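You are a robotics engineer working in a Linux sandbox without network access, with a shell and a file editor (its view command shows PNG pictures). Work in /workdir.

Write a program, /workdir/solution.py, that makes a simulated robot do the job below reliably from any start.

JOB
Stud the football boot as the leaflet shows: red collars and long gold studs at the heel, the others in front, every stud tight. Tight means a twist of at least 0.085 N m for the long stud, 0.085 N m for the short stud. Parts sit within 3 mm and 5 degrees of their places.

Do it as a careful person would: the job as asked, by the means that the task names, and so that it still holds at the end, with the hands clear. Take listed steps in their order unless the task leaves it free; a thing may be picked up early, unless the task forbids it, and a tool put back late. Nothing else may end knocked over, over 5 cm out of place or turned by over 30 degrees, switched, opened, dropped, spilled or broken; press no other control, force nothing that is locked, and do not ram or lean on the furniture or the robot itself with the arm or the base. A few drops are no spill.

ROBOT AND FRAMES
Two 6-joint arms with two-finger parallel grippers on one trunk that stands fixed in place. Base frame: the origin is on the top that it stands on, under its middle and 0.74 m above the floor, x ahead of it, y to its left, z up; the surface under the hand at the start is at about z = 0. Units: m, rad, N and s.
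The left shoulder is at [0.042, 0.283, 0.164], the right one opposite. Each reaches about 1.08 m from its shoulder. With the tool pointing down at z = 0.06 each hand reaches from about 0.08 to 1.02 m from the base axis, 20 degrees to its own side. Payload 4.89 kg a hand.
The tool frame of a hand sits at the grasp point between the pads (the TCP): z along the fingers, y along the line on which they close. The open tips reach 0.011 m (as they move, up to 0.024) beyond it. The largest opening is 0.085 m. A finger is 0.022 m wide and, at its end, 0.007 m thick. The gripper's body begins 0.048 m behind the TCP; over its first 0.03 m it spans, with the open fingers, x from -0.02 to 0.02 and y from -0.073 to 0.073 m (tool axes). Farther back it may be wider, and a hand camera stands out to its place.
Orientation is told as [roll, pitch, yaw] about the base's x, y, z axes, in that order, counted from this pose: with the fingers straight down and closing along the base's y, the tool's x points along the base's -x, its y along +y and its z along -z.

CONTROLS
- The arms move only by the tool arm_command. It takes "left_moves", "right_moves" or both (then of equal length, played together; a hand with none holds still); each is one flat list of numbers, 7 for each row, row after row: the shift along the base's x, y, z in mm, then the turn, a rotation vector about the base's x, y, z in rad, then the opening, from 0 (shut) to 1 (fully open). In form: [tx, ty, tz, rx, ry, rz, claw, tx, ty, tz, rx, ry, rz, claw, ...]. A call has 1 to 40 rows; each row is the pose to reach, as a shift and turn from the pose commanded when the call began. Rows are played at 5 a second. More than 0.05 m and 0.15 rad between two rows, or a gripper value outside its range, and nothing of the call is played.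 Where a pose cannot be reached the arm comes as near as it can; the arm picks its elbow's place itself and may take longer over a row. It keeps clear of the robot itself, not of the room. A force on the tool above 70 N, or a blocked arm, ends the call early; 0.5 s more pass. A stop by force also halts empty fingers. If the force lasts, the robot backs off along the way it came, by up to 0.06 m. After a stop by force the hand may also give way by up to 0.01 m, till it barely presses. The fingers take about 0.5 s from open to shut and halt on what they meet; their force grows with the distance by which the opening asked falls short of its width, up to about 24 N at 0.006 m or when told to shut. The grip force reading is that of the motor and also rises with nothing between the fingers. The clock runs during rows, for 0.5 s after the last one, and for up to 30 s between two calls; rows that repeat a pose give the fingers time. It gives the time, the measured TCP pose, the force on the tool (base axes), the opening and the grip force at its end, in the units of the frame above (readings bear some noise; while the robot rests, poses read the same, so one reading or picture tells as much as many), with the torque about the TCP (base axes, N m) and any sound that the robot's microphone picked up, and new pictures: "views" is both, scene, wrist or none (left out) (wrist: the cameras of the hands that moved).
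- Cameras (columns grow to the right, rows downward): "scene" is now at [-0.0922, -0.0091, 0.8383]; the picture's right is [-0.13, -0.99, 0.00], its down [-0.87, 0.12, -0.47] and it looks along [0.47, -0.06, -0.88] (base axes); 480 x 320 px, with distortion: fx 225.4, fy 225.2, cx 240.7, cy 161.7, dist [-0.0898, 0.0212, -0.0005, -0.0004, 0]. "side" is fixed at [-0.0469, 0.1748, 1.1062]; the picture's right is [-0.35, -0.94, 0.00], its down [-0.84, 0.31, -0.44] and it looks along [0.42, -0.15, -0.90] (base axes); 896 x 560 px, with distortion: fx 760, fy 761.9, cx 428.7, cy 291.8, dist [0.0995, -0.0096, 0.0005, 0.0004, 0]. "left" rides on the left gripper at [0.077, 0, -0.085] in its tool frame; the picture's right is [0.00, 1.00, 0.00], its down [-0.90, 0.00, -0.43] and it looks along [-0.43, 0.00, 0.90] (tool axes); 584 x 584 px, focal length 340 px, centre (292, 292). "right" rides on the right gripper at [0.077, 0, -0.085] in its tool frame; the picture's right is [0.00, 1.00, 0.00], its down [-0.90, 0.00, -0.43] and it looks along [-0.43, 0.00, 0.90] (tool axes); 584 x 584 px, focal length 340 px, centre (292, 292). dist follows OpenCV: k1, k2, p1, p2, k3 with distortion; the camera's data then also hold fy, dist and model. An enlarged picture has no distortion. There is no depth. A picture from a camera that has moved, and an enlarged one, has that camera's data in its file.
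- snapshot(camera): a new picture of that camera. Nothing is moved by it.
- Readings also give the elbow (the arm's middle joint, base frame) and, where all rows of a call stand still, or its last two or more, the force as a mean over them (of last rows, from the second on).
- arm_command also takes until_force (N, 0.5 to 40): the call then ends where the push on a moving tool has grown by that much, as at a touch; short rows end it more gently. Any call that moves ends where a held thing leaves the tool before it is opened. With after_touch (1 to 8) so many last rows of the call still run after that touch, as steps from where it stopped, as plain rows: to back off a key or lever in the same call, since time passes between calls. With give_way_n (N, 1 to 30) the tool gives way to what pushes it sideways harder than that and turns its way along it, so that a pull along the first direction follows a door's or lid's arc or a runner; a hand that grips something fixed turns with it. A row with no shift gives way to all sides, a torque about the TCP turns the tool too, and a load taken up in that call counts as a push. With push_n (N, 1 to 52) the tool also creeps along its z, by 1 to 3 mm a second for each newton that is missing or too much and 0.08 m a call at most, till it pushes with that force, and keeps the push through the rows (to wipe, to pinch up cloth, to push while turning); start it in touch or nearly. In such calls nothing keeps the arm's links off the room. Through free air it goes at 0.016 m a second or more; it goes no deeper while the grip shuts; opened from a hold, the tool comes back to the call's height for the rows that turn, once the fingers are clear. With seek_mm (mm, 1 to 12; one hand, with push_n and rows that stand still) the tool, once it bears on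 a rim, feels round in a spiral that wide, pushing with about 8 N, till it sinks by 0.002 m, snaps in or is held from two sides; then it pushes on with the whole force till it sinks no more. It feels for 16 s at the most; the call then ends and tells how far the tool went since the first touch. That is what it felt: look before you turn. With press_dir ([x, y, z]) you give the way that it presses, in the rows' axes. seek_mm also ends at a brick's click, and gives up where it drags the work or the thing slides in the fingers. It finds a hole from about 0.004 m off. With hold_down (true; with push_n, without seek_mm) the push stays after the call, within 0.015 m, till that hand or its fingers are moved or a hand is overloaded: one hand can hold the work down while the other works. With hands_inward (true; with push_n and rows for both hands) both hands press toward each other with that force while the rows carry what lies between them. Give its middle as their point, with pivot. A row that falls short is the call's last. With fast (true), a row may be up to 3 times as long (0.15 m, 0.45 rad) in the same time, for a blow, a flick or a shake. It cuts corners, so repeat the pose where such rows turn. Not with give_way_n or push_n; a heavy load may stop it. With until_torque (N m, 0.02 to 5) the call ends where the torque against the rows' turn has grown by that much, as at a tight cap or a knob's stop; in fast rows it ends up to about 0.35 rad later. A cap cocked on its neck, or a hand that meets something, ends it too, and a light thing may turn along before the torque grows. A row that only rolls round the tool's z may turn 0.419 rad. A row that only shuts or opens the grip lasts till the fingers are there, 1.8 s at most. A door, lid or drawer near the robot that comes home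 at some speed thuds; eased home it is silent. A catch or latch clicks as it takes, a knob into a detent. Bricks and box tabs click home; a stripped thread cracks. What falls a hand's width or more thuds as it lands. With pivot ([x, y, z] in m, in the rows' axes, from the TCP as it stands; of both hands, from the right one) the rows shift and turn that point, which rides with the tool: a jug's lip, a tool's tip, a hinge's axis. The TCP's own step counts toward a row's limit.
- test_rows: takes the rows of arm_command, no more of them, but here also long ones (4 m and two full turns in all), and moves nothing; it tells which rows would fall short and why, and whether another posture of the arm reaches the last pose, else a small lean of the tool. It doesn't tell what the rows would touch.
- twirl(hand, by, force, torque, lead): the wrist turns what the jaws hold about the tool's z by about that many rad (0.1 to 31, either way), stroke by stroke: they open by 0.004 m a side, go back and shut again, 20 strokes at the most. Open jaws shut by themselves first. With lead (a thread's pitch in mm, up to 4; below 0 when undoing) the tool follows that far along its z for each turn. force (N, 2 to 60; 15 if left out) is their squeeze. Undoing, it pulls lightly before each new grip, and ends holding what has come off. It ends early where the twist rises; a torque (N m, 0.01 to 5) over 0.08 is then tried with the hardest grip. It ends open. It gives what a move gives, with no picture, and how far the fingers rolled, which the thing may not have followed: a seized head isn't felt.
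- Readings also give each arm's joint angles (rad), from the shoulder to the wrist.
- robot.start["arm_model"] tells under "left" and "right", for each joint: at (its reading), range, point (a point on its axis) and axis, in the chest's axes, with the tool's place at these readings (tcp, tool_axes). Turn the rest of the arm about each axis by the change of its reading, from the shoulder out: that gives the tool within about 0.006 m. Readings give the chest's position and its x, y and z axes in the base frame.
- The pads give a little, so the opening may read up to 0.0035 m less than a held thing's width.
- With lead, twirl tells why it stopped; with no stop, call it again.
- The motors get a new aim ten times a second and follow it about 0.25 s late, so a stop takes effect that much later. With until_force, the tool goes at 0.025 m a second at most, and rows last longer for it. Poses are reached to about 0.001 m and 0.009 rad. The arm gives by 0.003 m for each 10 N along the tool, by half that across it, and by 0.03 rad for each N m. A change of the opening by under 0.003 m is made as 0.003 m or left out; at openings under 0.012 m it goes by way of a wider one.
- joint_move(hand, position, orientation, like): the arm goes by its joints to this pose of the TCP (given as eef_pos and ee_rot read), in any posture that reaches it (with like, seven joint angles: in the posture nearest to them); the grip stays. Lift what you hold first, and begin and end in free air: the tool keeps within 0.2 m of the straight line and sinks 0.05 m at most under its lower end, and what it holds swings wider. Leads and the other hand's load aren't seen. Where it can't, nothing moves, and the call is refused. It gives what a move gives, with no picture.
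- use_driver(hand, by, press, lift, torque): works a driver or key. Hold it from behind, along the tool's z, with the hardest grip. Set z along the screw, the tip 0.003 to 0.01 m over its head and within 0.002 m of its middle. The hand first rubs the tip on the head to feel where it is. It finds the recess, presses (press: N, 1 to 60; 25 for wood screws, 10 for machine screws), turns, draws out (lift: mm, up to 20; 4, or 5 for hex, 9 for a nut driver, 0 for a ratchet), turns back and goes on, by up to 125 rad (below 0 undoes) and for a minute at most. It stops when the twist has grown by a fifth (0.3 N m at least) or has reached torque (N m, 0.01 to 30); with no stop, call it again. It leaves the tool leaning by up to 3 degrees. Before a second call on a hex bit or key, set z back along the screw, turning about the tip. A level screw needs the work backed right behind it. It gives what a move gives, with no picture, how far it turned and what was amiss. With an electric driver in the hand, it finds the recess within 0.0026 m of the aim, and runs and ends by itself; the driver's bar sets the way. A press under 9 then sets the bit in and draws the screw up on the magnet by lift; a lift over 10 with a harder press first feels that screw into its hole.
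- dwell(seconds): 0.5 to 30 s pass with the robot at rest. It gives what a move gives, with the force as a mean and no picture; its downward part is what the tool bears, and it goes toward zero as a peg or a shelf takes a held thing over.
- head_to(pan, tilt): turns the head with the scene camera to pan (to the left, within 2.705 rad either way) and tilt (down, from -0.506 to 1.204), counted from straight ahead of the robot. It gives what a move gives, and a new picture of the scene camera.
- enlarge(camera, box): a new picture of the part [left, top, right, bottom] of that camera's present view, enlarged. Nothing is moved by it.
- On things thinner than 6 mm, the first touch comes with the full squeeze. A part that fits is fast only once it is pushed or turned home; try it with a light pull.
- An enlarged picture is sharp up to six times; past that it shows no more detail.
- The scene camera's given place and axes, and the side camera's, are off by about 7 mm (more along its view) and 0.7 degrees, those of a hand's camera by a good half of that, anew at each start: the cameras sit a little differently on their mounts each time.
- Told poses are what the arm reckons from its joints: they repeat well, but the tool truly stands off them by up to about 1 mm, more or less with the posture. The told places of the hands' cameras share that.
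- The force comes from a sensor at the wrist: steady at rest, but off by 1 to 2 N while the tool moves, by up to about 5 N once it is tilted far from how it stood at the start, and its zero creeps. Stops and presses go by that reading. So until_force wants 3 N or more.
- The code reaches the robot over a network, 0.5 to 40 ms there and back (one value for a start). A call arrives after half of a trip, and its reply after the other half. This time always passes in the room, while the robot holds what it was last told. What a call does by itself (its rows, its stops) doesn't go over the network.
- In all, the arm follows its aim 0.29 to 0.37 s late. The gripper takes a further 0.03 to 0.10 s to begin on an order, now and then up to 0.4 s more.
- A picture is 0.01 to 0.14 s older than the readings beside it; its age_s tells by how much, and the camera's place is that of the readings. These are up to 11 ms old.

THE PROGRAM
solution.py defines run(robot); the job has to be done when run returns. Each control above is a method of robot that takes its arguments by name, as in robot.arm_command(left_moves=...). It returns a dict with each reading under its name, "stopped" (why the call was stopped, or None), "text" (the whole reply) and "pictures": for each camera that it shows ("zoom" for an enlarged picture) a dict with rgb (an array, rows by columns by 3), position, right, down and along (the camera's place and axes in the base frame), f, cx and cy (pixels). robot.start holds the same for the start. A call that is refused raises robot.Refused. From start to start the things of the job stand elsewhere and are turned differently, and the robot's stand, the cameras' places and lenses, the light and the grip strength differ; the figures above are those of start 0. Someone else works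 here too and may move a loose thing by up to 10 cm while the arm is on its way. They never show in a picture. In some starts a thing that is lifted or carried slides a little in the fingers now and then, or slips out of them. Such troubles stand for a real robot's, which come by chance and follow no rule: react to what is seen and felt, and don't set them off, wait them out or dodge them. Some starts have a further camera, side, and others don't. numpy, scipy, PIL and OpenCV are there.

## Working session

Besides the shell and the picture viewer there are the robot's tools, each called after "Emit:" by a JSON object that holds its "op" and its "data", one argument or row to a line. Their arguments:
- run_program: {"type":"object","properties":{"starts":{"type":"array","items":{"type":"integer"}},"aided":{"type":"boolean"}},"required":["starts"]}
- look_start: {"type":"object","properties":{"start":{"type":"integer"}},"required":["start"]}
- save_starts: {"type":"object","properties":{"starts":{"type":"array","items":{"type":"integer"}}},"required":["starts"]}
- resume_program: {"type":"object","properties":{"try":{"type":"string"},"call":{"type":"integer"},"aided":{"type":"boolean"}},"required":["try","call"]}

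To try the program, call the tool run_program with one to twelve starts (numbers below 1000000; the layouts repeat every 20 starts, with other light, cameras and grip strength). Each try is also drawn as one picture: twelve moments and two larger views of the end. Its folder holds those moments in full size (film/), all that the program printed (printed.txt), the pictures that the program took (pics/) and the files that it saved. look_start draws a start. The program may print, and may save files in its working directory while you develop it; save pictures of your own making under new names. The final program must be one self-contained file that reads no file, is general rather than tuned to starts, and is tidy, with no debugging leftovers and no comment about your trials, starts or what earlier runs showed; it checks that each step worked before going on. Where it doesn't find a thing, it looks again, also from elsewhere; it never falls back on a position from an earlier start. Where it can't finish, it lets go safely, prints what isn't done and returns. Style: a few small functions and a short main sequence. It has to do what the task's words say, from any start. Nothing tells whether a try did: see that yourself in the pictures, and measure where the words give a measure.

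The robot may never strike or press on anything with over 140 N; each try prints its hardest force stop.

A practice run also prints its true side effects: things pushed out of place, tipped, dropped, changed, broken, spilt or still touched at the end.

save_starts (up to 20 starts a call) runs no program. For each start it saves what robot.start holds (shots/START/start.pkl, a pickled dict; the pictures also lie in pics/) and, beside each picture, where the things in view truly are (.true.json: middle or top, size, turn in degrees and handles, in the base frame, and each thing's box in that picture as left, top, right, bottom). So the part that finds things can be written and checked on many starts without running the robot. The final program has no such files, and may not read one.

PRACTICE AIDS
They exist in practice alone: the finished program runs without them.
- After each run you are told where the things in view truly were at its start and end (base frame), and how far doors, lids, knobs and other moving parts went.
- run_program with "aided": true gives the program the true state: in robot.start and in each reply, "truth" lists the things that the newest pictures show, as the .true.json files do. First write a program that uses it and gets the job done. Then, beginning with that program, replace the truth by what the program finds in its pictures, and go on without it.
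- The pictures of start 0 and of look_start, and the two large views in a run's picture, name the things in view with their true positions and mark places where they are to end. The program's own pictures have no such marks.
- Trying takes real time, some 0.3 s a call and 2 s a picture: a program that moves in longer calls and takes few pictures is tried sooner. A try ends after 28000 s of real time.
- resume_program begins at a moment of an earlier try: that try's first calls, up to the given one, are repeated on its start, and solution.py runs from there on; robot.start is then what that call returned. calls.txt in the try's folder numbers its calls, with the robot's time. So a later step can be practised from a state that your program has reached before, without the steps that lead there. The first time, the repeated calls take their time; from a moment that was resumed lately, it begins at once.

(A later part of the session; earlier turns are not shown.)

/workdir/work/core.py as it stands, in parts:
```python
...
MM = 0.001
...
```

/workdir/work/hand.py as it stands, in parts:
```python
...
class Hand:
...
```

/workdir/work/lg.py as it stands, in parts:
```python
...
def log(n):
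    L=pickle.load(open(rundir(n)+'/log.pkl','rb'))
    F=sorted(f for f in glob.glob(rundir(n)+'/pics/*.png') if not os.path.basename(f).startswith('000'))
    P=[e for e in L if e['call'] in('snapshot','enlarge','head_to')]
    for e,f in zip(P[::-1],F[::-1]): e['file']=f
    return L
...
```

View /workdir/work/a.png

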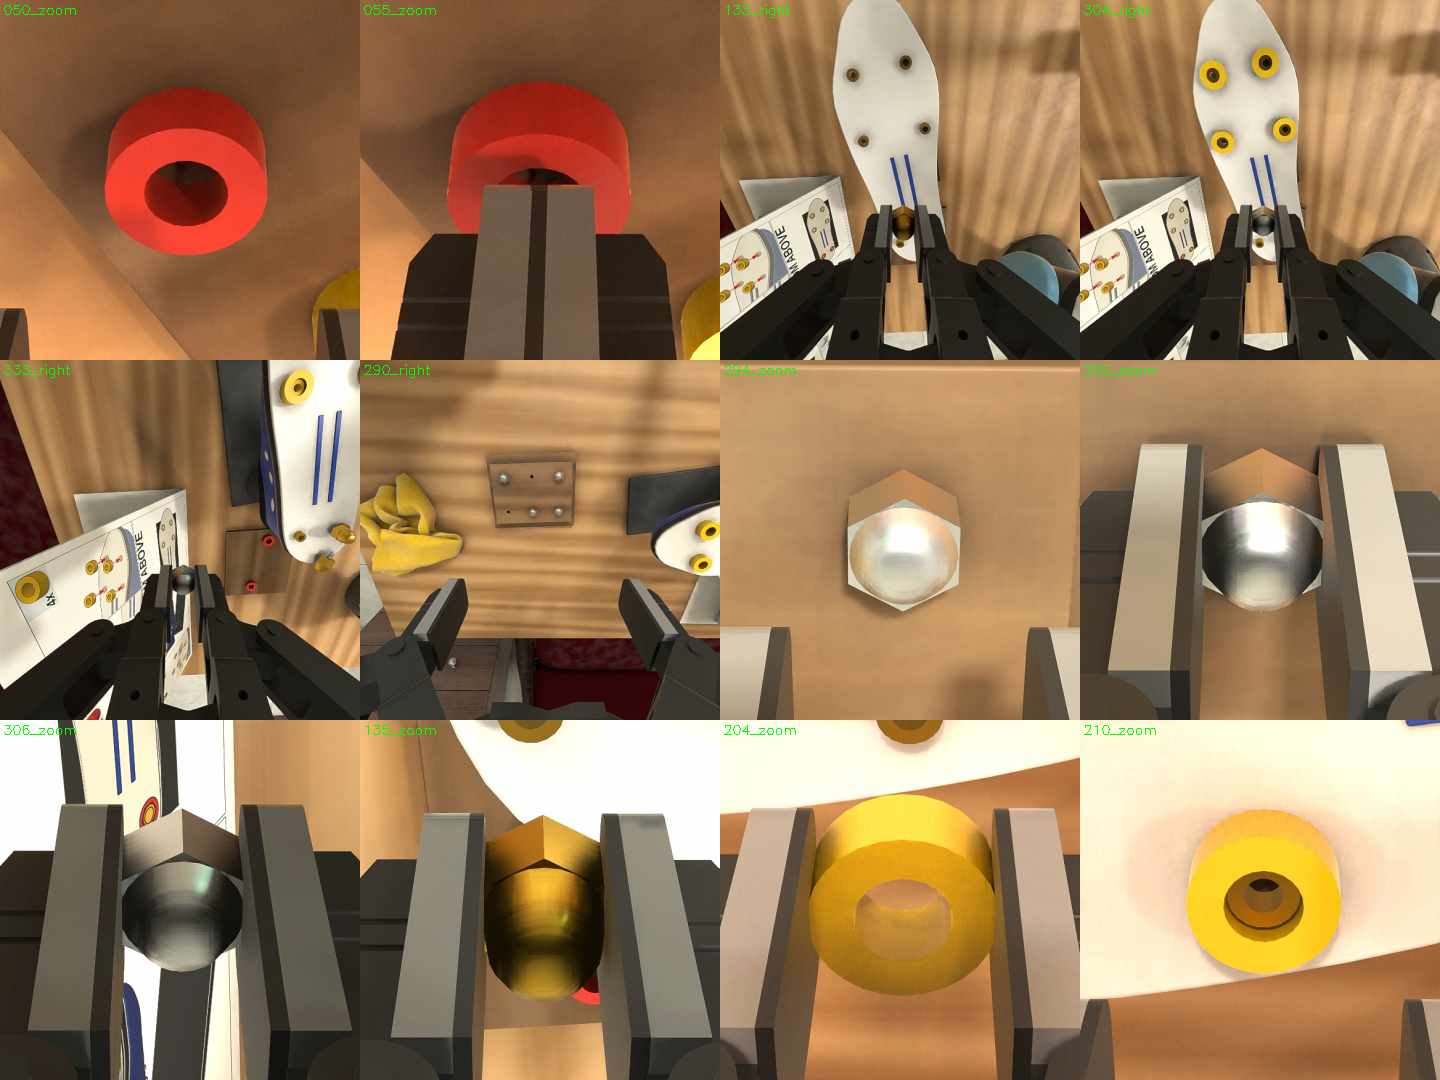

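```bash
cd /workdir; ls; ls runs; cat work/core.py; cat work/hand.py
```

```text
pics
runs
shots
solution.py
start0
work
002_start5
003_start1
004_start1
005_start1
006_start1
007_start1
008_start1
009_start1
010_start7
011_start1
import cv2
import numpy as np
from scipy.ndimage import map_coordinates
from scipy.optimize import least_squares
from scipy.spatial.transform import Rotation as Rot

MM = 0.001
UP = np.array([0.0, 0.0, 1.0])
SOLE_Z = 165 * MM
SOCKETS = np.array([[-98.2, 21, 0], [-98.2, -21, 0], [30, 29, 0], [30, -29, 0], [85, 22, 0], [85, -22, 0]]) * MM
SOLE = np.array([(-137, 0), (-134, 11), (-128, 20.5), (-120, 27.5), (-104, 33), (-88, 35), (-48, 37), (-24, 39), (16, 44.5),
                 (48, 46), (64, 46), (80, 42), (104, 30.5), (124, 19), (132, 8.5), (136, -4), (132, -16), (120, -27),
                 (104, -35), (80, -44), (60, -46), (40, -44), (0, -37), (-32, -34), (-88, -34.5), (-104, -33),
                 (-120, -27.5), (-128, -20.5), (-134, -11)]) * MM
STRIPES = [np.array([(-68, y - 2), (8, y - 2), (8, y + 2), (-68, y + 2)]) * MM for y in (-7, 7)]


def yawed(angle):
    return Rot.from_rotvec(angle * UP)


def ring(radius, z, corners=32):
    a = np.arange(corners) * 2 * np.pi / corners
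    return np.c_[radius * np.cos(a), radius * np.sin(a), np.full(corners, z)] * MM


def place(points, pose):
    return Rot.from_rotvec(pose[3:]).apply(points) + pose[:3]


SOCKET = np.vstack([ring(4.97, 0), ring(4.97, 6)])
COLLAR = np.vstack([ring(10.48, 0), ring(10.48, 9)])
HEXTOP = ring(8.08, 8, 6)


class View:
    def __init__(self, picture, tcp=None, mount=None):
        self.picture, self.rgb, self.tcp = picture, picture['rgb'], tcp
        self.eye, self.axes = picture['position'], np.array([picture[k] for k in ('right', 'down', 'along')])
        if mount is not None:
            self.eye, self.axes = tcp + mount[:3] @ self.axes, Rot.from_rotvec(mount[3:]).as_matrix() @ self.axes

    def project(self, points):
        p = self.picture
        q = (points - self.eye) @ self.axes.T
        xy = q[..., :2] / np.maximum(q[..., 2:], 1e-3)
        if 'dist' in p:
            k1, k2, p1, p2, k3 = p['dist']
            x, y = np.moveaxis(xy, -1, 0)
            r2 = x * x + y * y
            xy = xy * (1 + r2 * (k1 + r2 * (k2 + r2 * k3)))[..., None] + np.stack(
                [2 * p1 * x * y + p2 * (r2 + 2 * x * x), p1 * (r2 + 2 * y * y) + 2 * p2 * x * y], -1)
        return xy * (p['f'], p.get('fy', p['f'])) + (p['cx'] - 0.5, p['cy'] - 0.5)

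    def scale(self, point):
        return self.picture['f'] / ((point - self.eye) @ self.axes[2])

    def plan(self, middle, half, step):
        """The level plane through middle as seen from above: image, mask of what is seen, and the pixels' places."""
        ticks = np.arange(-half, half + step / 2, step)
        grid = np.stack([*np.meshgrid(ticks, ticks), np.zeros((len(ticks),) * 2)], -1) + middle
        px = np.clip(self.project(grid), -9, 9999).astype(np.float32)
        seen = ((px >= 0) & (px <= np.array(self.rgb.shape[1::-1]) - 1)).all(-1)
        rgb = cv2.GaussianBlur(self.rgb, (0, 0), max(0.3, 0.4 * step * abs(self.scale(middle))))
        return cv2.remap(rgb, px, None, cv2.INTER_LINEAR), seen, grid


def tint(rgb, weights, ground):
    return (rgb / (np.float32(ground) + 5)) @ np.float32(weights)


RED, YELLOW, SILVER = (1, -1, 0), (0, 1, -1), (-1, 0, 1)


def outline(view, shape, pose, count=72):
    """Points of a convex shape on its outline in the picture, and the outward normals there."""
    px = view.project(place(shape, pose))
    hull = cv2.convexHull(px.astype(np.float32), returnPoints=False).ravel()
    hull = np.r_[hull, hull[0]]
    sides = np.diff(px[hull], axis=0)
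    run = np.r_[0, np.cumsum(np.linalg.norm(sides, axis=1))]
    at = (np.arange(count) + 0.5) / count * run[-1]
    points = np.stack([np.interp(at, run, c) for c in shape[hull].T], 1)
    normals = sides[np.searchsorted(run, at) - 1] @ [[0, -1], [1, 0]]
    return points, normals / np.linalg.norm(normals, axis=1, keepdims=True)


def fit(view, colour, shape, pose, free, search):
    pose, free = np.array(pose, float), list(free)
    per_mm = view.scale(pose[:3]) * MM
    sample = lambda im, px: map_coordinates(im, [px[..., 1], px[..., 0]], order=1, mode='nearest')
    points, normals = outline(view, shape, pose)
    px = view.project(place(points, pose))
    ground = [np.median(sample(view.rgb[..., c], px + 5 * per_mm * normals)) for c in range(3)]
    image = cv2.GaussianBlur(tint(view.rgb, colour, ground), (0, 0), max(0.7, 0.12 * per_mm))
    reach = max(1.5, 0.5 * per_mm)
    ticks = np.arange(-search / MM * per_mm, search / MM * per_mm + 1e-6, reach / 2)
    shifts = np.stack(np.meshgrid(ticks, ticks), -1).reshape(-1, 1, 2)
    step = sample(image, px + shifts - reach * normals) - sample(image, px + shifts + reach * normals)
    edges, weight = px + shifts[np.clip(step, -0.05, 0.3).sum(1).argmax()], np.ones(len(px))
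    for reach in (1.0, 0.7, 0.5, 0.4, 0.4, 0.4):
        def misses(values):
            pose[free] = values
            return ((view.project(place(points, pose)) - edges) * normals).sum(1) * weight / per_mm
        pose[free] = least_squares(misses, pose[free], loss='cauchy', f_scale=0.15 * reach / 0.4,
                                   x_scale=np.array([1, 1, 1, 100, 100, 100])[free] * MM).x
        points, normals = outline(view, shape, pose)
        px = view.project(place(points, pose))
        offsets = np.linspace(-1, 1, 41) * max(2.5, reach * per_mm)
        gap = max(0.7, 0.12 * per_mm)
        line = px[:, None] + offsets[:, None] * normals[:, None]
        drop = sample(image, line - gap * normals[:, None]) - sample(image, line + gap * normals[:, None])
        best = offsets[drop.argmax(1)]
        edges, weight = px + best[:, None] * normals, np.clip(drop.max(1) / 0.06, 0.01, 1)
    return pose, np.mean((abs(best) < max(1.0, 0.25 * per_mm)) & (weight > 0.6))


def find_boot(view, middle=(0.3, 0.03), half=0.42, step=2.5 * MM):
    rgb, seen, grid = view.plan(np.r_[middle[:2], SOLE_Z], half, step)
    white = np.log(rgb.min(2).astype(np.float32) + 20)
    white[~seen] = white[seen].mean()
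    size, best = int(0.15 / step), (-1, None)
    for yaw in np.radians(np.arange(0, 360, 3)):
        def drawn(*polygons):
            mask = np.zeros((2 * size + 1,) * 2, np.uint8)
            for p in polygons:
                p = yawed(yaw).apply(np.c_[p, np.zeros(len(p))])[:, :2] / step + size
                cv2.fillPoly(mask, [np.int32(p * 16)], 1, shift=4)
            return mask
        sole, stripes = drawn(SOLE), drawn(*STRIPES)
        area = cv2.dilate(sole, np.ones((7, 7), np.uint8))
        match = cv2.matchTemplate(white, np.float32(sole - stripes), cv2.TM_CCOEFF_NORMED, mask=np.float32(area))
        _, score, _, (u, v) = cv2.minMaxLoc(np.nan_to_num(match, nan=0, posinf=0, neginf=0))
        if score > best[0]:
            best = score, np.r_[grid[v + size, u + size], 0, 0, yaw]
    return best

CAMERA = np.array([0.0, -0.0330, -0.1096, 0, 0, 0])


class Hand:
    def __init__(self, robot, side):
        self.robot, self.side = robot, side
        self.read(robot.start)
        self.first = robot.start['pictures'].get(side) or robot.snapshot(camera=side)['pictures'][side]
        camera = View(self.first)
        self.mount, self.opening = np.r_[camera.axes @ (camera.eye - self.pos), 0, 0, 0], self.width

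    def read(self, reply):
        self.reply = reply
        self.pos, self.force = (np.array(reply[f'{self.side}_{k}']) for k in ('eef_pos', 'force'))
        self.rot, self.width = Rot.from_euler('xyz', reply[f'{self.side}_ee_rot']), reply[f'{self.side}_width']
        return reply

    def shift(self, by=(0, 0, 0), turn=(0, 0, 0), opening=None, step=0.04, rest=1, **options):
        self.opening = self.opening if opening is None else opening
        count = int(max(1, np.ceil(np.linalg.norm(by) / step), np.ceil(np.linalg.norm(turn) / 0.14)))
        parts = np.minimum(np.arange(1, count + rest + 1) / count, 1)
        rows = np.c_[np.outer(parts, np.r_[np.array(by) / MM, turn]), np.full(len(parts), min(1, self.opening / 0.085))]
        return self.read(self.robot.arm_command(**{f'{self.side}_moves': rows.ravel().tolist()}, **options))

    def go(self, pos=None, rot=None, **options):
        turn = (0, 0, 0) if rot is None else (rot * self.rot.inv()).as_rotvec()
        return self.shift((0, 0, 0) if pos is None else pos - self.pos, turn, **options)

    def look(self):
        self.last = View(self.robot.snapshot(camera=self.side)['pictures'][self.side], self.pos, self.mount)
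        return self.last

    def zoom(self, point, half=0.02):
        aim = self.aim()
        side = np.clip(half * aim.scale(point), 49, 290)
        middle = np.clip(aim.project(point), side, 583 - side)
        box = np.r_[middle - side, middle + side].astype(int).tolist()
        return View(self.robot.enlarge(camera=self.side, box=box)['pictures']['zoom'], self.pos, self.mount)

    def aim(self):
        first = self.first
        turn = self.rot * Rot.from_euler('xyz', self.robot.start[f'{self.side}_ee_rot']).inv()
        return View({**first, **{k: turn.apply(first[k]) for k in ('right', 'down', 'along')}}, self.pos, self.mount)


def upright(point, yaw=0.0):
    return np.r_[point, 0, 0, yaw]


def calibrate(hand, boot):
    seen = []
    for along, height, roll in ((0.0, 0.29, 0.0), (0.055, 0.225, 1.3), (-0.08, 0.225, -1.3), (0.055, 0.225, -1.3), (-0.06, 0.25, 1.3), (0.03, 0.24, 0)):
        hand.go(np.r_[place([along, 0, 0], boot)[:2], height], yawed(roll), rest=2)
        view = hand.look()
        if not seen:
            score, boot = find_boot(view, boot, 0.25)
        for k, socket in enumerate(place(SOCKETS, boot)):
            if np.all(abs(view.project(socket) - (292, 210)) < (260, 180)):
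                pose, support = fit(view, YELLOW, SOCKET, upright(socket), (0, 1), 0.010)
                if support > 0.4:
                    seen.append((view, k, view.project(pose[:3] + 3 * MM * UP)))
    def misses(x):
        sockets = place(SOCKETS, np.r_[x[6:8], SOLE_Z + 3 * MM, 0, 0, x[8]])
        return np.concatenate([View(v.picture, v.tcp, x[:6]).project(sockets[k]) - px for v, k, px in seen])
    best = least_squares(misses, np.r_[hand.mount, boot[[0, 1, 5]]], loss='soft_l1', f_scale=0.3, x_scale=MM)
    hand.mount = best.x[:6]
    print('calib', hand.side, len(seen), (best.x * 1000).round(2), np.median(abs(best.fun)), np.abs(best.fun).max())
    return np.r_[best.x[6:8], SOLE_Z, 0, 0, best.x[8]]


def save(n, v):
    cv2.imwrite(n + '.png', (v['rgb'] if isinstance(v, dict) else v.rgb)[:, :, ::-1])
def things(r, name): return [t for t in r['truth'] if t['name']==name]
np.set_printoptions(suppress=True, linewidth=200, precision=4)

def st(h, tag): print(tag, 'pos', h.pos, 'rot', h.rot.as_rotvec(), 'F', h.force, 'T', h.reply[h.side+'_torque'], 'w', h.width, h.reply[h.side+'_finger_force'], (h.reply['stopped'] or '')[:200], 't', h.reply['t'])
def extra(h): print('   ', [l for l in h.reply['text'].split('\n') if not l.startswith(('left_','right_','chest','head','t:'))])
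```

```bash
cd /workdir; cat work/v1.py; cat work/dev.py; cat work/lg.py; cat work/mont.py
```

```text
from collections import namedtuple
Kind = namedtuple('Kind', 'name side colour shape rest width gap')
def dome(top): return np.vstack([ring(6.8, 8), ring(5.9, top - 3), ring(4.5, top - 1), ring(2, top)])
REDC = Kind('red collar', 'left', RED, COLLAR, 9 * MM, 21 * MM, 31 * MM)
YELC = Kind('yellow collar', 'left', YELLOW, COLLAR, 9 * MM, 21 * MM, 31 * MM)
LONG = Kind('long stud', 'right', YELLOW, np.vstack([ring(8.08, 0, 6), HEXTOP, dome(17)]), 20 * MM, 14 * MM, 24 * MM)
SHORT = Kind('short stud', 'right', SILVER, np.vstack([HEXTOP, dome(13)]), 20 * MM, 14 * MM, 24 * MM)
TIP = 0.0235
HIGH = 0.30

def candidates(view, kind, middle):
    step = MM
    rgb, seen, grid = view.plan(np.r_[middle[:2], kind.rest + 8 * MM], 0.22, step)
    ground = cv2.medianBlur(rgb, 45)
    t = np.clip(tint(rgb, kind.colour, ground), -0.1, 0.5) * seen
    r = kind.width / 2 / step
    d = np.hypot(*np.mgrid[-20:21, -20:21])
    inside = (d < r) & (d > (5 if kind.width > 0.02 else -1)); outside = (d > r + 4) & (d < r + 9)
    score = cv2.filter2D(t, -1, inside / inside.sum()) - 2 * cv2.filter2D(abs(t), -1, outside / outside.sum())
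    out = []
    for _ in range(8):
        _, s, _, (u, v) = cv2.minMaxLoc(score)
        out.append((s, grid[v, u] - 8 * MM * UP)); cv2.circle(score, (u, v), 15, -9, -1)
    return out

def measure(hand, kind, point, search):
    view = hand.zoom(point + 6 * MM * UP, 0.022)
    if kind.width > 0.02:
        return fit(view, kind.colour, kind.shape, upright(point), (0, 1), search)
    return max((fit(view, kind.colour, kind.shape, upright(point, a), (0, 1, 5), search) for a in (0, 0.35, 0.7)), key=lambda f: f[1])

BODY = np.vstack([ring(41, z, 16) for z in (100, 130, 160)] + [np.array([(x, y, z) for x, ys, zs in ((-98, (-18, 18), (88, 115)), (59, (-16, 16), (85, 120)), (-16, (-68, 68), (40, 75)), (16, (-68, 68), (40, 75))) for y in ys for z in zs]) * MM])

def clearance(boot, point, rot):
    local = Rot.from_rotvec(boot[3:]).inv().apply(rot.apply(BODY + TIP * UP) + point - boot[:3])
    return min(-cv2.pointPolygonTest(np.float32(SOLE), tuple(p[:2]), True) for p in local)

def grip_turn(boot, pose, kind):
    yaws = np.radians(np.arange(-120, 121, 15)) if kind.width > 0.02 else (pose[5] + np.pi / 6) % (np.pi / 3) - np.pi / 6 + np.pi / 3 * np.arange(-2, 3)
    options = [(abs(y) + 10 * abs(l) + 1000 * max(0, 0.012 - clearance(boot, pose[:3], yawed(y) * Rot.from_euler('y', l))), y, l) for y in yaws for l in (0, 0.1, -0.1, 0.2, -0.2)]
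    c, y, l = min(options); print('   grip', round(c, 2), round(y, 2), l)
    return yawed(y) * Rot.from_euler('y', l)

def pick(hand, kind, boot):
    out = 1 if hand.side == 'left' else -1
    middle = np.array([0.33, boot[1] + out * 0.27, HIGH])
    hand.go(middle, yawed(0), opening=0.085)
    hand.tag = 'survey ' + kind.name
    found = candidates(hand.look(), kind, middle - (0.04, 0, 0))
    print('   cands', [(round(s, 2), p[:2].round(3).tolist()) for s, p in found[:5]])
    for s, point in found[:3]:
        hand.tag = 'far ' + kind.name
        pose, support = measure(hand, kind, point, 0.004); print('   far', pose, round(support, 2))
        if support > 0.45: break
    else: return None
    rot = grip_turn(boot, pose, kind)
    back = rot.apply(UP) * TIP
    hand.go(np.r_[(pose[:3] + back)[:2], HIGH], rot, opening=kind.gap)
    hand.go(pose[:3] + back + 0.04 * UP)
    hand.tag = 'near ' + kind.name
    pose, support = measure(hand, kind, pose[:3], 0.004); print('   near', pose, round(support, 2))
    if support < 0.4:
        hand.go(np.r_[hand.pos[:2], HIGH]); return None
    hand.go(pose[:3] + back + 0.02 * UP)
    hand.shift(-0.03 * UP, until_force=3); print('   touch', hand.pos - pose[:3] - back)
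    hand.shift(1.2 * MM * UP); hand.shift(opening=0)
    held = hand.rot.inv().apply(pose[:3] - hand.pos); held[1] = 0; tilt = hand.rot
    print('   grip', hand.width, hand.reply[hand.side + '_finger_force'], held)
    hand.tag = 'gripped ' + kind.name; hand.zoom(hand.pos + hand.rot.apply(held) + 6 * MM * UP)
    hand.shift(0.02 * UP, step=0.01)
    hand.go(np.r_[hand.pos[:2], HIGH - 0.02])
    print('   lifted', hand.width)
    return held, tilt

def put(hand, kind, boot, k, held, tilt):
    yaw = tilt.as_euler('ZYX')[0]
    rot = yawed((0 if kind.width > 0.02 else 1.5) - yaw) * tilt
    hand.go(np.r_[boot[:2], HIGH - 0.02], rot)
    hand.tag = 'boot'
    score, new = find_boot(hand.look(), boot, 0.28); print('   boot', round(score, 2), new - boot, hand.width)
    if np.linalg.norm(new[:2] - boot[:2]) > 0.006 or abs((new[5] - boot[5] + np.pi) % (2 * np.pi) - np.pi) > 0.06:
        print('   BOOT MOVED'); boot[:] = new
    if abs(hand.width - kind.width) > 0.003:
        print('   LOST'); return False
    socket = place(SOCKETS, boot)[k]
    hand.go(socket + 0.045 * UP - rot.apply(held))
    hand.tag = 'held ' + kind.name; hand.zoom(hand.pos + hand.rot.apply(held) + 6 * MM * UP)
    print('   truth', [(t['centre'], t['tilt'], (np.array(t['centre']) - hand.pos).round(4).tolist()) for t in hand.truth if np.linalg.norm(np.array(t['centre']) - hand.pos) < 0.035 and 'tilt' in t])
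    hand.tag = 'target ' + kind.name
    if kind.width > 0.02: pose, support = fit(hand.zoom(socket), YELLOW, SOCKET, upright(socket), (0, 1), 0.006)
    else: pose, support = fit(hand.zoom(socket), RED if k < 2 else YELLOW, COLLAR, upright(socket), (0, 1), 0.006)
    print('   target', pose[:3] - socket, round(support, 2), hand.width)
    if abs(hand.width - kind.width) > 0.003:
        print('   LOST'); return False
    height = lambda: (hand.pos + hand.rot.apply(held) - pose[:3]) / MM
    hand.go(pose[:3] + (0.012 if kind.width > 0.02 else 0.020) * UP - rot.apply(held))
    hand.shift(-0.016 * UP, until_force=3); print('   down', height())
    if kind.width > 0.02:
        if height()[2] > 3:
            hand.shift(push_n=6, seek_mm=3, press_dir=[0, 0, -1]); print('   seek', height())
        hand.shift(opening=kind.gap)
    else:
        hand.shift(turn=-3.0 * UP, push_n=5, press_dir=[0, 0, -1], pivot=hand.rot.apply(held).tolist()); print('   roll', height(), hand.force)
        hand.shift(0.005 * UP, until_force=3, step=0.001); print('   pull', height())
        hand.shift(opening=kind.gap)
        hand.go(pose[:3] + (height()[2] * MM + TIP + 1.5 * MM) * UP, yawed(-1.5))
        held = -(TIP + 1.5 * MM) * UP
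        for _ in range(3):
            r = hand.read(hand.robot.twirl(hand=hand.side, by=20, force=15, torque=0.12, lead=0.8)); print('   twirl', height(), r.get('fingers rolled'), r['stopped'], hand.rot.as_rotvec())
            if r['stopped']: break
    hand.shift(0.045 * UP, opening=kind.gap)
    hand.tag = 'done ' + kind.name; hand.zoom(socket + 0.008 * UP)
    hand.go(np.r_[hand.pos[:2], HIGH])
    return True

def park(hand, boot):
    hand.go(np.r_[hand.pos[:2], max(HIGH, hand.pos[2])])
    hand.go(np.array([0.30, boot[1] + (0.40 if hand.side == 'left' else -0.40), 0.33]), yawed(0))

def run(robot):
    hands = {s: Hand(robot, s) for s in ('left', 'right')}
    _, boot = find_boot(View(robot.start['pictures']['scene']))
    for h in hands.values(): park(h, boot)
    for s in ('right', 'left'):
        hands[s].read(robot.dwell(seconds=0.5)); hands[s].tag = 'calib'
        boot = calibrate(hands[s], boot); park(hands[s], boot)
    for kind, sockets in ((REDC, (0, 1)), (LONG, (0, 1)), (YELC, (2, 3, 4, 5)), (SHORT, (2, 3, 4, 5))):
        hand = hands[kind.side]
        for k in sockets:
            for attempt in range(2):
                print(kind.name, k, 't', hand.reply['t'])
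                got = pick(hand, kind, boot)
                if got and put(hand, kind, boot, k, *got): break
        park(hand, boot)


# ---- development harness ----
import pickle as _pickle, time as _time, inspect as _inspect, builtins as _b
np.set_printoptions(suppress=True, linewidth=200, precision=4)
_LOG = []
class _Spy:
    def __init__(s, robot):
        s._r, s.start, s.Refused, s.n, s.truth = robot, robot.start, robot.Refused, 0, []
    def __getattr__(s, name):
        def call(**kw):
            s.n += 1
            r = getattr(s._r, name)(**kw)
            fr = _inspect.stack(0)
            who = [f.function for f in fr[1:7]]
            h = next((f.frame.f_locals['self'] for f in fr[1:4] if isinstance(f.frame.f_locals.get('self'), Hand)), None)
            if r.get('pictures'): s.truth = r.get('truth', [])
            if h is not None: h.truth = s.truth
            _LOG.append(dict(n=s.n, call=name, who=who, kw={k: v for k, v in kw.items() if not k.endswith('moves')}, tag=getattr(h, 'tag', None),
                             side=getattr(h, 'side', None), pos=getattr(h, 'pos', None), rot=h.rot.as_rotvec() if h is not None else None,
                             mount=getattr(h, 'mount', None), reply={k: v for k, v in r.items() if k not in ('pictures',)}))
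            if r.get('stopped') and 'as much as was asked' not in r['stopped'] and name != 'twirl': _b.print('   !! call', s.n, who[:4], r['stopped'][:250])
            snd = [l for l in r['text'].split('\n') if 'sound' in l or 'heard' in l]
            if snd: _b.print('   !! call', s.n, who[:4], snd)
            return r
        return call
_run = run
def run(robot):
    t0 = _time.time()
    try:
        _run(_Spy(robot))
    finally:
        _pickle.dump(_LOG, open('log.pkl', 'wb')); _b.print('real time', round(_time.time() - t0))
import sys,pickle,json,glob,os; sys.path.insert(0,'/workdir/work')
import numpy as np, cv2
from mont import mont
np.set_printoptions(suppress=True, linewidth=200, precision=4)
def rundir(n): return glob.glob(f'/workdir/runs/{int(n):03d}_*')[0]
def log(n):
    L=pickle.load(open(rundir(n)+'/log.pkl','rb'))
    F=sorted(f for f in glob.glob(rundir(n)+'/pics/*.png') if not os.path.basename(f).startswith('000'))
    P=[e for e in L if e['call'] in('snapshot','enlarge','head_to')]
    for e,f in zip(P[::-1],F[::-1]): e['file']=f
    return L
def pic(n,e):
    f=e['file']
    p={k:(np.array(v) if isinstance(v,list) else v) for k,v in json.load(open(f[:-4]+'.json')).items()}
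    p['rgb']=cv2.imread(f)[:,:,::-1].copy(); p['file']=f; return p
def shots(n,tag=''): return [e for e in log(n) if e['call'] in('snapshot','enlarge') and (tag in (e['tag'] or '') or tag in ' '.join(e['who']))]
import cv2,numpy as np,sys
def mont(files,out='/workdir/work/a.png',cols=3,size=480):
    L=[]
    for f in files:
        im=cv2.imread(f) if isinstance(f,str) else f
        s=size/max(im.shape[:2]); im=cv2.resize(im,None,fx=s,fy=s,interpolation=cv2.INTER_AREA if s<1 else cv2.INTER_CUBIC)
        c=np.zeros((size,size,3),np.uint8); c[:im.shape[0],:im.shape[1]]=im[:size,:size]
        if isinstance(f,str): cv2.putText(c,f.split('/')[-1][:-4],(3,14),0,0.45,(0,255,0),1)
        L.append(c)
    while len(L)%cols: L.append(np.zeros_like(L[0]))
    cv2.imwrite(out,np.vstack([np.hstack(L[i:i+cols]) for i in range(0,len(L),cols)]))
if __name__=='__main__':
    mont(sys.argv[3:],cols=int(sys.argv[1]),size=int(sys.argv[2]))
```

```bash
cd /workdir; python3 - <<'E'
import sys; sys.path.insert(0,'work')
from lg import *
L=log(11)
for e in L:
    if 36<=e['n']<=46:
        print(e['n'],e['call'],e['who'][:3],e['kw'],e['pos'],e['rot'])
        if e['n'] in (40,41,42,43): print(e['reply']['text'])
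E
sed -n 1,60p runs/011_start1/calls.txt | cut -c1-250
```

```text
36 snapshot ['look', 'pick', 'run'] {'camera': 'left'} [0.3297 0.3629 0.2994] [ 0.004  0.005 -0.   ]
37 enlarge ['zoom', 'measure', 'pick'] {'camera': 'left', 'box': [157, 156, 255, 254]} [0.3297 0.3629 0.2994] [ 0.004  0.005 -0.   ]
38 arm_command ['shift', 'go', 'pick'] {} [0.3297 0.3629 0.2994] [ 0.004  0.005 -0.   ]
39 arm_command ['shift', 'go', 'pick'] {} [0.3196 0.2771 0.3001] [-0.0519 -0.1945 -0.5203]
40 enlarge ['zoom', 'measure', 'pick'] {'camera': 'left', 'box': [237, 250, 335, 348]} [0.3188 0.2762 0.0725] [-0.0539 -0.1939 -0.5205]
5.96 times; it has an f, cx and cy of its own
41 arm_command ['shift', 'go', 'pick'] {} [0.3188 0.2762 0.0725] [-0.0539 -0.1939 -0.5205]
t: 72.1
left_eef_pos: [0.3192, 0.2773, 0.0518]
left_ee_rot: [-0.002, -0.199, -0.522]
left_force: [-0.6, 0.6, 0.8]
left_torque: [-0.07, -0.03, -0.01]
left_width: 0.031
left_finger_force: 0.1
left_joint angles: [-0.073, -0.382, 0.0, 2.77, 2.553, 1.459, -0.585]
left_elbow: [-0.0979, 0.4011, 0.5581]
right_eef_pos: [0.3002, -0.307, 0.3301]
right_ee_rot: [0.0, 0.004, 0.007]
right_force: [0.8, 0.6, 0.5]
right_torque: [-0.1, 0.12, 0.01]
right_width: 0.0853
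right_finger_force: 0.1
right_joint angles: [-0.089, -0.646, 0.0, 2.04, 1.391, 1.571, -0.094]
right_elbow: [-0.194, -0.3901, 0.5042]
left joints allow a turn about the tool's z of: [2.443, -3.491]
chest position: [-0.0, -0.0, 0.1641]
chest axes: [[1.0, 0.0, 0.0], [0.0, 1.0, 0.0], [0.0, 0.0, 1.0]]
head pan, tilt: [0.272, 1.065]
42 arm_command ['shift', 'pick', 'run'] {'until_force': 3} [0.3192 0.2773 0.0518] [-0.0539 -0.1939 -0.5205]
t: 73.0
left_eef_pos: [0.3194, 0.2774, 0.0482]
left_ee_rot: [-0.002, -0.199, -0.522]
left_force: [-0.2, 0.6, 1.0]
left_torque: [-0.07, 0.0, 0.0]
left_width: 0.031
left_finger_force: 0.1
left_joint angles: [-0.073, -0.365, 0.0, 2.777, 2.578, 1.459, -0.586]
left_elbow: [-0.0901, 0.402, 0.561]
left hand out of reach, approached as far as the arm can: row 1 (row 1: the arm would meet the robot's body; short by 0.026 m and 0.0 rad)
right_eef_pos: [0.3002, -0.307, 0.33]
right_ee_rot: [0.0, 0.003, 0.005]
right_force: [0.5, 0.4, 0.7]
right_torque: [-0.08, 0.08, 0.0]
right_width: 0.0853
right_finger_force: 0.1
right_joint angles: [-0.089, -0.646, 0.0, 2.04, 1.391, 1.571, -0.094]
right_elbow: [-0.194, -0.3901, 0.5042]
left joints allow a turn about the tool's z of: [2.443, -3.491]
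chest position: [-0.0, -0.0, 0.1641]
chest axes: [[1.0, 0.0, 0.0], [0.0, 1.0, 0.0], [0.0, 0.0, 1.0]]
head pan, tilt: [0.272, 1.065]
43 arm_command ['shift', 'pick', 'run'] {} [0.3194 0.2774 0.0482] [-0.0539 -0.1939 -0.5205]
t: 74.0
left_eef_pos: [0.3195, 0.2775, 0.049]
left_ee_rot: [0.0, -0.199, -0.522]
left_force: [-0.2, 0.5, 1.1]
left_torque: [-0.05, 0.01, -0.01]
left_width: 0.031
left_finger_force: 0.1
left_joint angles: [-0.073, -0.368, 0.0, 2.775, 2.571, 1.459, -0.586]
left_elbow: [-0.0919, 0.4021, 0.56]
right_eef_pos: [0.3002, -0.307, 0.33]
right_ee_rot: [0.0, 0.003, 0.005]
right_force: [0.5, 0.9, 0.6]
right_torque: [-0.14, 0.07, 0.01]
right_width: 0.0853
right_finger_force: 0.0
right_joint angles: [-0.089, -0.644, 0.0, 2.04, 1.391, 1.571, -0.094]
right_elbow: [-0.194, -0.3901, 0.5042]
left joints allow a turn about the tool's z of: [2.443, -3.491]
chest position: [-0.0, -0.0, 0.1641]
chest axes: [[1.0, 0.0, 0.0], [0.0, 1.0, 0.0], [0.0, 0.0, 1.0]]
head pan, tilt: [0.272, 1.065]
44 arm_command ['shift', 'pick', 'run'] {} [0.3195 0.2775 0.049 ] [-0.0519 -0.1945 -0.5203]
45 enlarge ['zoom', 'pick', 'run'] {'camera': 'left', 'box': [235, 283, 333, 381]} [0.3195 0.2776 0.0489] [-0.0519 -0.1945 -0.5203]
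46 arm_command ['shift', 'pick', 'run'] {} [0.3195 0.2776 0.0489] [-0.0519 -0.1945 -0.5203]
1 2.6 s arm_command
2 4.8 s arm_command
3 5.9 s arm_command
4 8.6 s arm_command
5 9.6 s dwell
6 12.9 s arm_command
7 12.9 s snapshot
8 16.9 s arm_command
9 17.0 s snapshot
10 22.0 s arm_command
11 22.0 s snapshot
12 24.0 s arm_command
13 24.0 s snapshot
14 29.0 s arm_command
15 29.0 s snapshot
16 32.3 s arm_command
17 32.3 s snapshot
18 33.8 s arm_command
19 36.7 s arm_command
20 37.7 s dwell
21 40.8 s arm_command
22 40.8 s snapshot
23 44.9 s arm_command
24 44.9 s snapshot
25 50.0 s arm_command
26 50.0 s snapshot
27 52.0 s arm_command
28 52.0 s snapshot
29 57.0 s arm_command
30 57.0 s snapshot
31 60.3 s arm_command
32 60.3 s snapshot
33 61.9 s arm_command
34 65.2 s arm_command
35 66.9 s arm_command
36 66.9 s snapshot
37 67.0 s enlarge
38 68.9 s arm_command
39 71.0 s arm_command
40 71.0 s enlarge
41 72.1 s arm_command
42 73.0 s arm_command
43 74.0 s arm_command
44 75.3 s arm_command
45 75.3 s enlarge
46 76.6 s arm_command
47 78.7 s arm_command
48 80.6 s arm_command
49 80.6 s snapshot
50 83.8 s arm_command
51 83.8 s snapshot
52 83.9 s enlarge
53 85.8 s arm_command
54 87.9 s arm_command
55 87.9 s enlarge
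56 89.0 s arm_command
57 89.9 s arm_command
58 90.9 s arm_command
59 92.2 s arm_command
60 92.2 s enlarge
```

View /workdir/start0/pics/000_side.png

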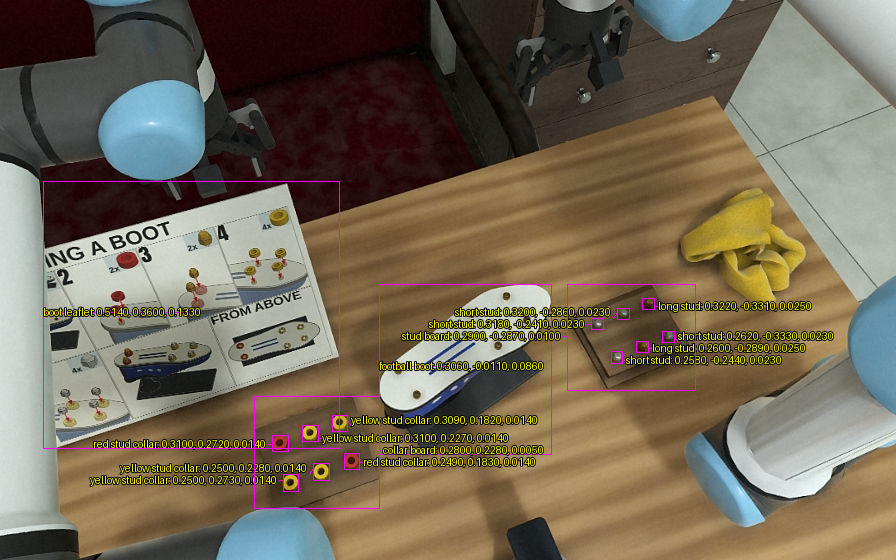

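```bash
cd /workdir; python3 - <<'E'
import json,glob,pickle,numpy as np
np.set_printoptions(suppress=True, linewidth=200, precision=3)
for s in range(20):
    T={}
    for f in glob.glob(f'shots/{s}/pics/*.true.json'):
        d=json.load(open(f))
        for t in (d if isinstance(d,list) else d.get('things',[])):
            T[(t['name'],tuple(np.round(t.get('centre',t.get('top')),3)))]=t
    st=pickle.load(open(f'shots/{s}/start.pkl','rb'))
    col=[k[1][:2] for k in T if 'stud collar' in k[0]]; stu=[k[1][:2] for k in T if k[0] in('long stud','short stud')]
    sh=st['arm_model']['left']
    print(s,'chest',st['chest position'],'dL',np.sort(np.linalg.norm(np.array(col)-(0.042,0.283),axis=1)),'dR',np.sort(np.linalg.norm(np.array(stu)-(0.042,-0.283),axis=1)))
print(st['arm_model']['left']); print(st.keys())
E
cat > work/t.py <<'E'
def run(robot):
    import time
    for side,sg in (('left',1),):
        h=Hand(robot,side)
        for x,y in ((0.2,0.28),(0.25,0.28),(0.3,0.28)):
            t=time.time()
            a=np.array([x,sg*y,0.30])-h.pos; b=np.array([x,sg*y,0.03])-h.pos
            r=robot.test_rows(**{side+'_moves':np.r_[a/MM,0,0,0,0.3,b/MM,0,0,0,0.3].tolist()})
            print(x,y,r,time.time()-t)
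E
cat work/core.py work/hand.py work/t.py > solution.py
```

```text
0 chest [0.0, -0.0001, 0.1642] dL [0.208 0.215 0.23  0.268 0.274 0.285] dR [0.218 0.219 0.226 0.278 0.279 0.284]
1 chest [-0.0, -0.0, 0.1641] dL [0.267 0.279 0.282 0.32  0.323 0.326] dR [0.273 0.282 0.299 0.332 0.34  0.354]
2 chest [0.0, 0.0001, 0.164] dL [0.201 0.217 0.218 0.273 0.276 0.277] dR [0.205 0.211 0.225 0.265 0.27  0.281]
3 chest [-0.0001, 0.0, 0.1641] dL [0.212 0.216 0.217 0.272 0.274 0.276] dR [0.222 0.226 0.238 0.282 0.285 0.295]
4 chest [0.0001, -0.0001, 0.1639] dL [0.219 0.234 0.256 0.274 0.278 0.313] dR [0.244 0.275 0.294 0.308 0.32  0.349]
5 chest [0.0, 0.0001, 0.164] dL [0.163 0.164 0.17  0.223 0.227 0.23 ] dR [0.169 0.175 0.191 0.229 0.233 0.246]
6 chest [0.0002, 0.0, 0.1641] dL [0.207 0.21  0.213 0.267 0.27  0.272] dR [0.211 0.213 0.22  0.272 0.272 0.277]
7 chest [-0.0001, 0.0, 0.164] dL [0.264 0.271 0.273 0.323 0.324 0.331] dR [0.255 0.262 0.277 0.315 0.32  0.333]
8 chest [-0.0001, -0.0001, 0.1639] dL [0.261 0.267 0.29  0.307 0.326 0.336] dR [0.263 0.264 0.27  0.323 0.323 0.328]
9 chest [-0.0, 0.0, 0.1639] dL [0.157 0.169 0.192 0.217 0.22  0.242] dR [0.157 0.161 0.177 0.217 0.221 0.232]
10 chest [0.0, -0.0, 0.1639] dL [0.172 0.186 0.187 0.229 0.231 0.256] dR [0.158 0.16  0.168 0.217 0.219 0.225]
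11 chest [0.0, 0.0001, 0.1641] dL [0.157 0.163 0.181 0.217 0.222 0.225] dR [0.164 0.167 0.172 0.223 0.226 0.23 ]
12 chest [-0.0001, -0.0, 0.1642] dL [0.214 0.216 0.222 0.275 0.275 0.28 ] dR [0.208 0.214 0.229 0.268 0.273 0.284]
13 chest [0.0002, 0.0, 0.1641] dL [0.213 0.219 0.234 0.273 0.274 0.278] dR [0.208 0.209 0.216 0.268 0.269 0.274]
14 chest [-0.0002, -0.0, 0.164] dL [0.269 0.274 0.302 0.329 0.334 0.343] dR [0.26  0.263 0.266 0.32  0.322 0.325]
15 chest [-0.0001, -0.0, 0.1638] dL [0.208 0.211 0.223 0.268 0.271 0.28 ] dR [0.213 0.217 0.23  0.273 0.276 0.287]
16 chest [0.0003, 0.0, 0.164] dL [0.194 0.217 0.218 0.273 0.276 0.277] dR [0.206 0.216 0.234 0.266 0.273 0.288]
17 chest [0.0002, 0.0001, 0.164] dL [0.215 0.217 0.221 0.275 0.276 0.28 ] dR [0.216 0.223 0.237 0.276 0.281 0.294]
18 chest [0.0002, 0.0001, 0.164] dL [0.204 0.212 0.24  0.264 0.29  0.304] dR [0.211 0.212 0.22  0.271 0.272 0.278]
19 chest [-0.0001, 0.0001, 0.164] dL [0.173 0.193 0.22  0.23  0.246 0.268] dR [0.153 0.16  0.178 0.213 0.218 0.232]
{'at': [0.45396, 0.08081, 0.0, 1.31161, 1.39522, 1.57167, 0.45361], 'range': [[-2.96706, 2.96706], [-1.65806, 1.95477], [0.0, 0.0], [0.03491, 2.86234], [-1.15192, 4.76475], [-2.96706, 2.96706], [-3.05433, 3.05433]], 'point': [[0.06, 0.42, 0.0], [-0.0005, 0.296, 0.0], [-0.0005, 0.296, 0.0], [0.0878, 0.3987, 0.4236], [0.4345, 0.2295, 0.4932], [0.3788, 0.1153, 0.4932], [0.469, 0.0714, 0.3935]], 'axis': [[0.0, 0.0, -1.0], [0.4385, 0.8987, 0.0], [0.0, 0.0, 0.0], [0.4385, 0.8987, 0.0], [-0.4385, -0.8987, 0.0], [0.8987, -0.4385, 0.0028], [-0.0028, 0.0005, 1.0]], 'slides': [False, False, False, False, False, False, False], 'tcp': [0.4694, 0.0714, 0.2514], 'tool_axes': [[-1.0, 0.0003, -0.0028], [0.0003, 1.0, -0.0005], [0.0028, -0.0005, -1.0]]}
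dict_keys(['stopped', 'text', 't', 'left_eef_pos', 'left_ee_rot', 'left_force', 'left_torque', 'left_width', 'left_finger_force', 'left_joint angles', 'left_elbow', 'right_eef_pos', 'right_ee_rot', 'right_force', 'right_torque', 'right_width', 'right_finger_force', 'right_joint angles', 'right_elbow', 'chest position', 'chest axes', 'head pan, tilt', 'pictures', 'arm_model'])
```

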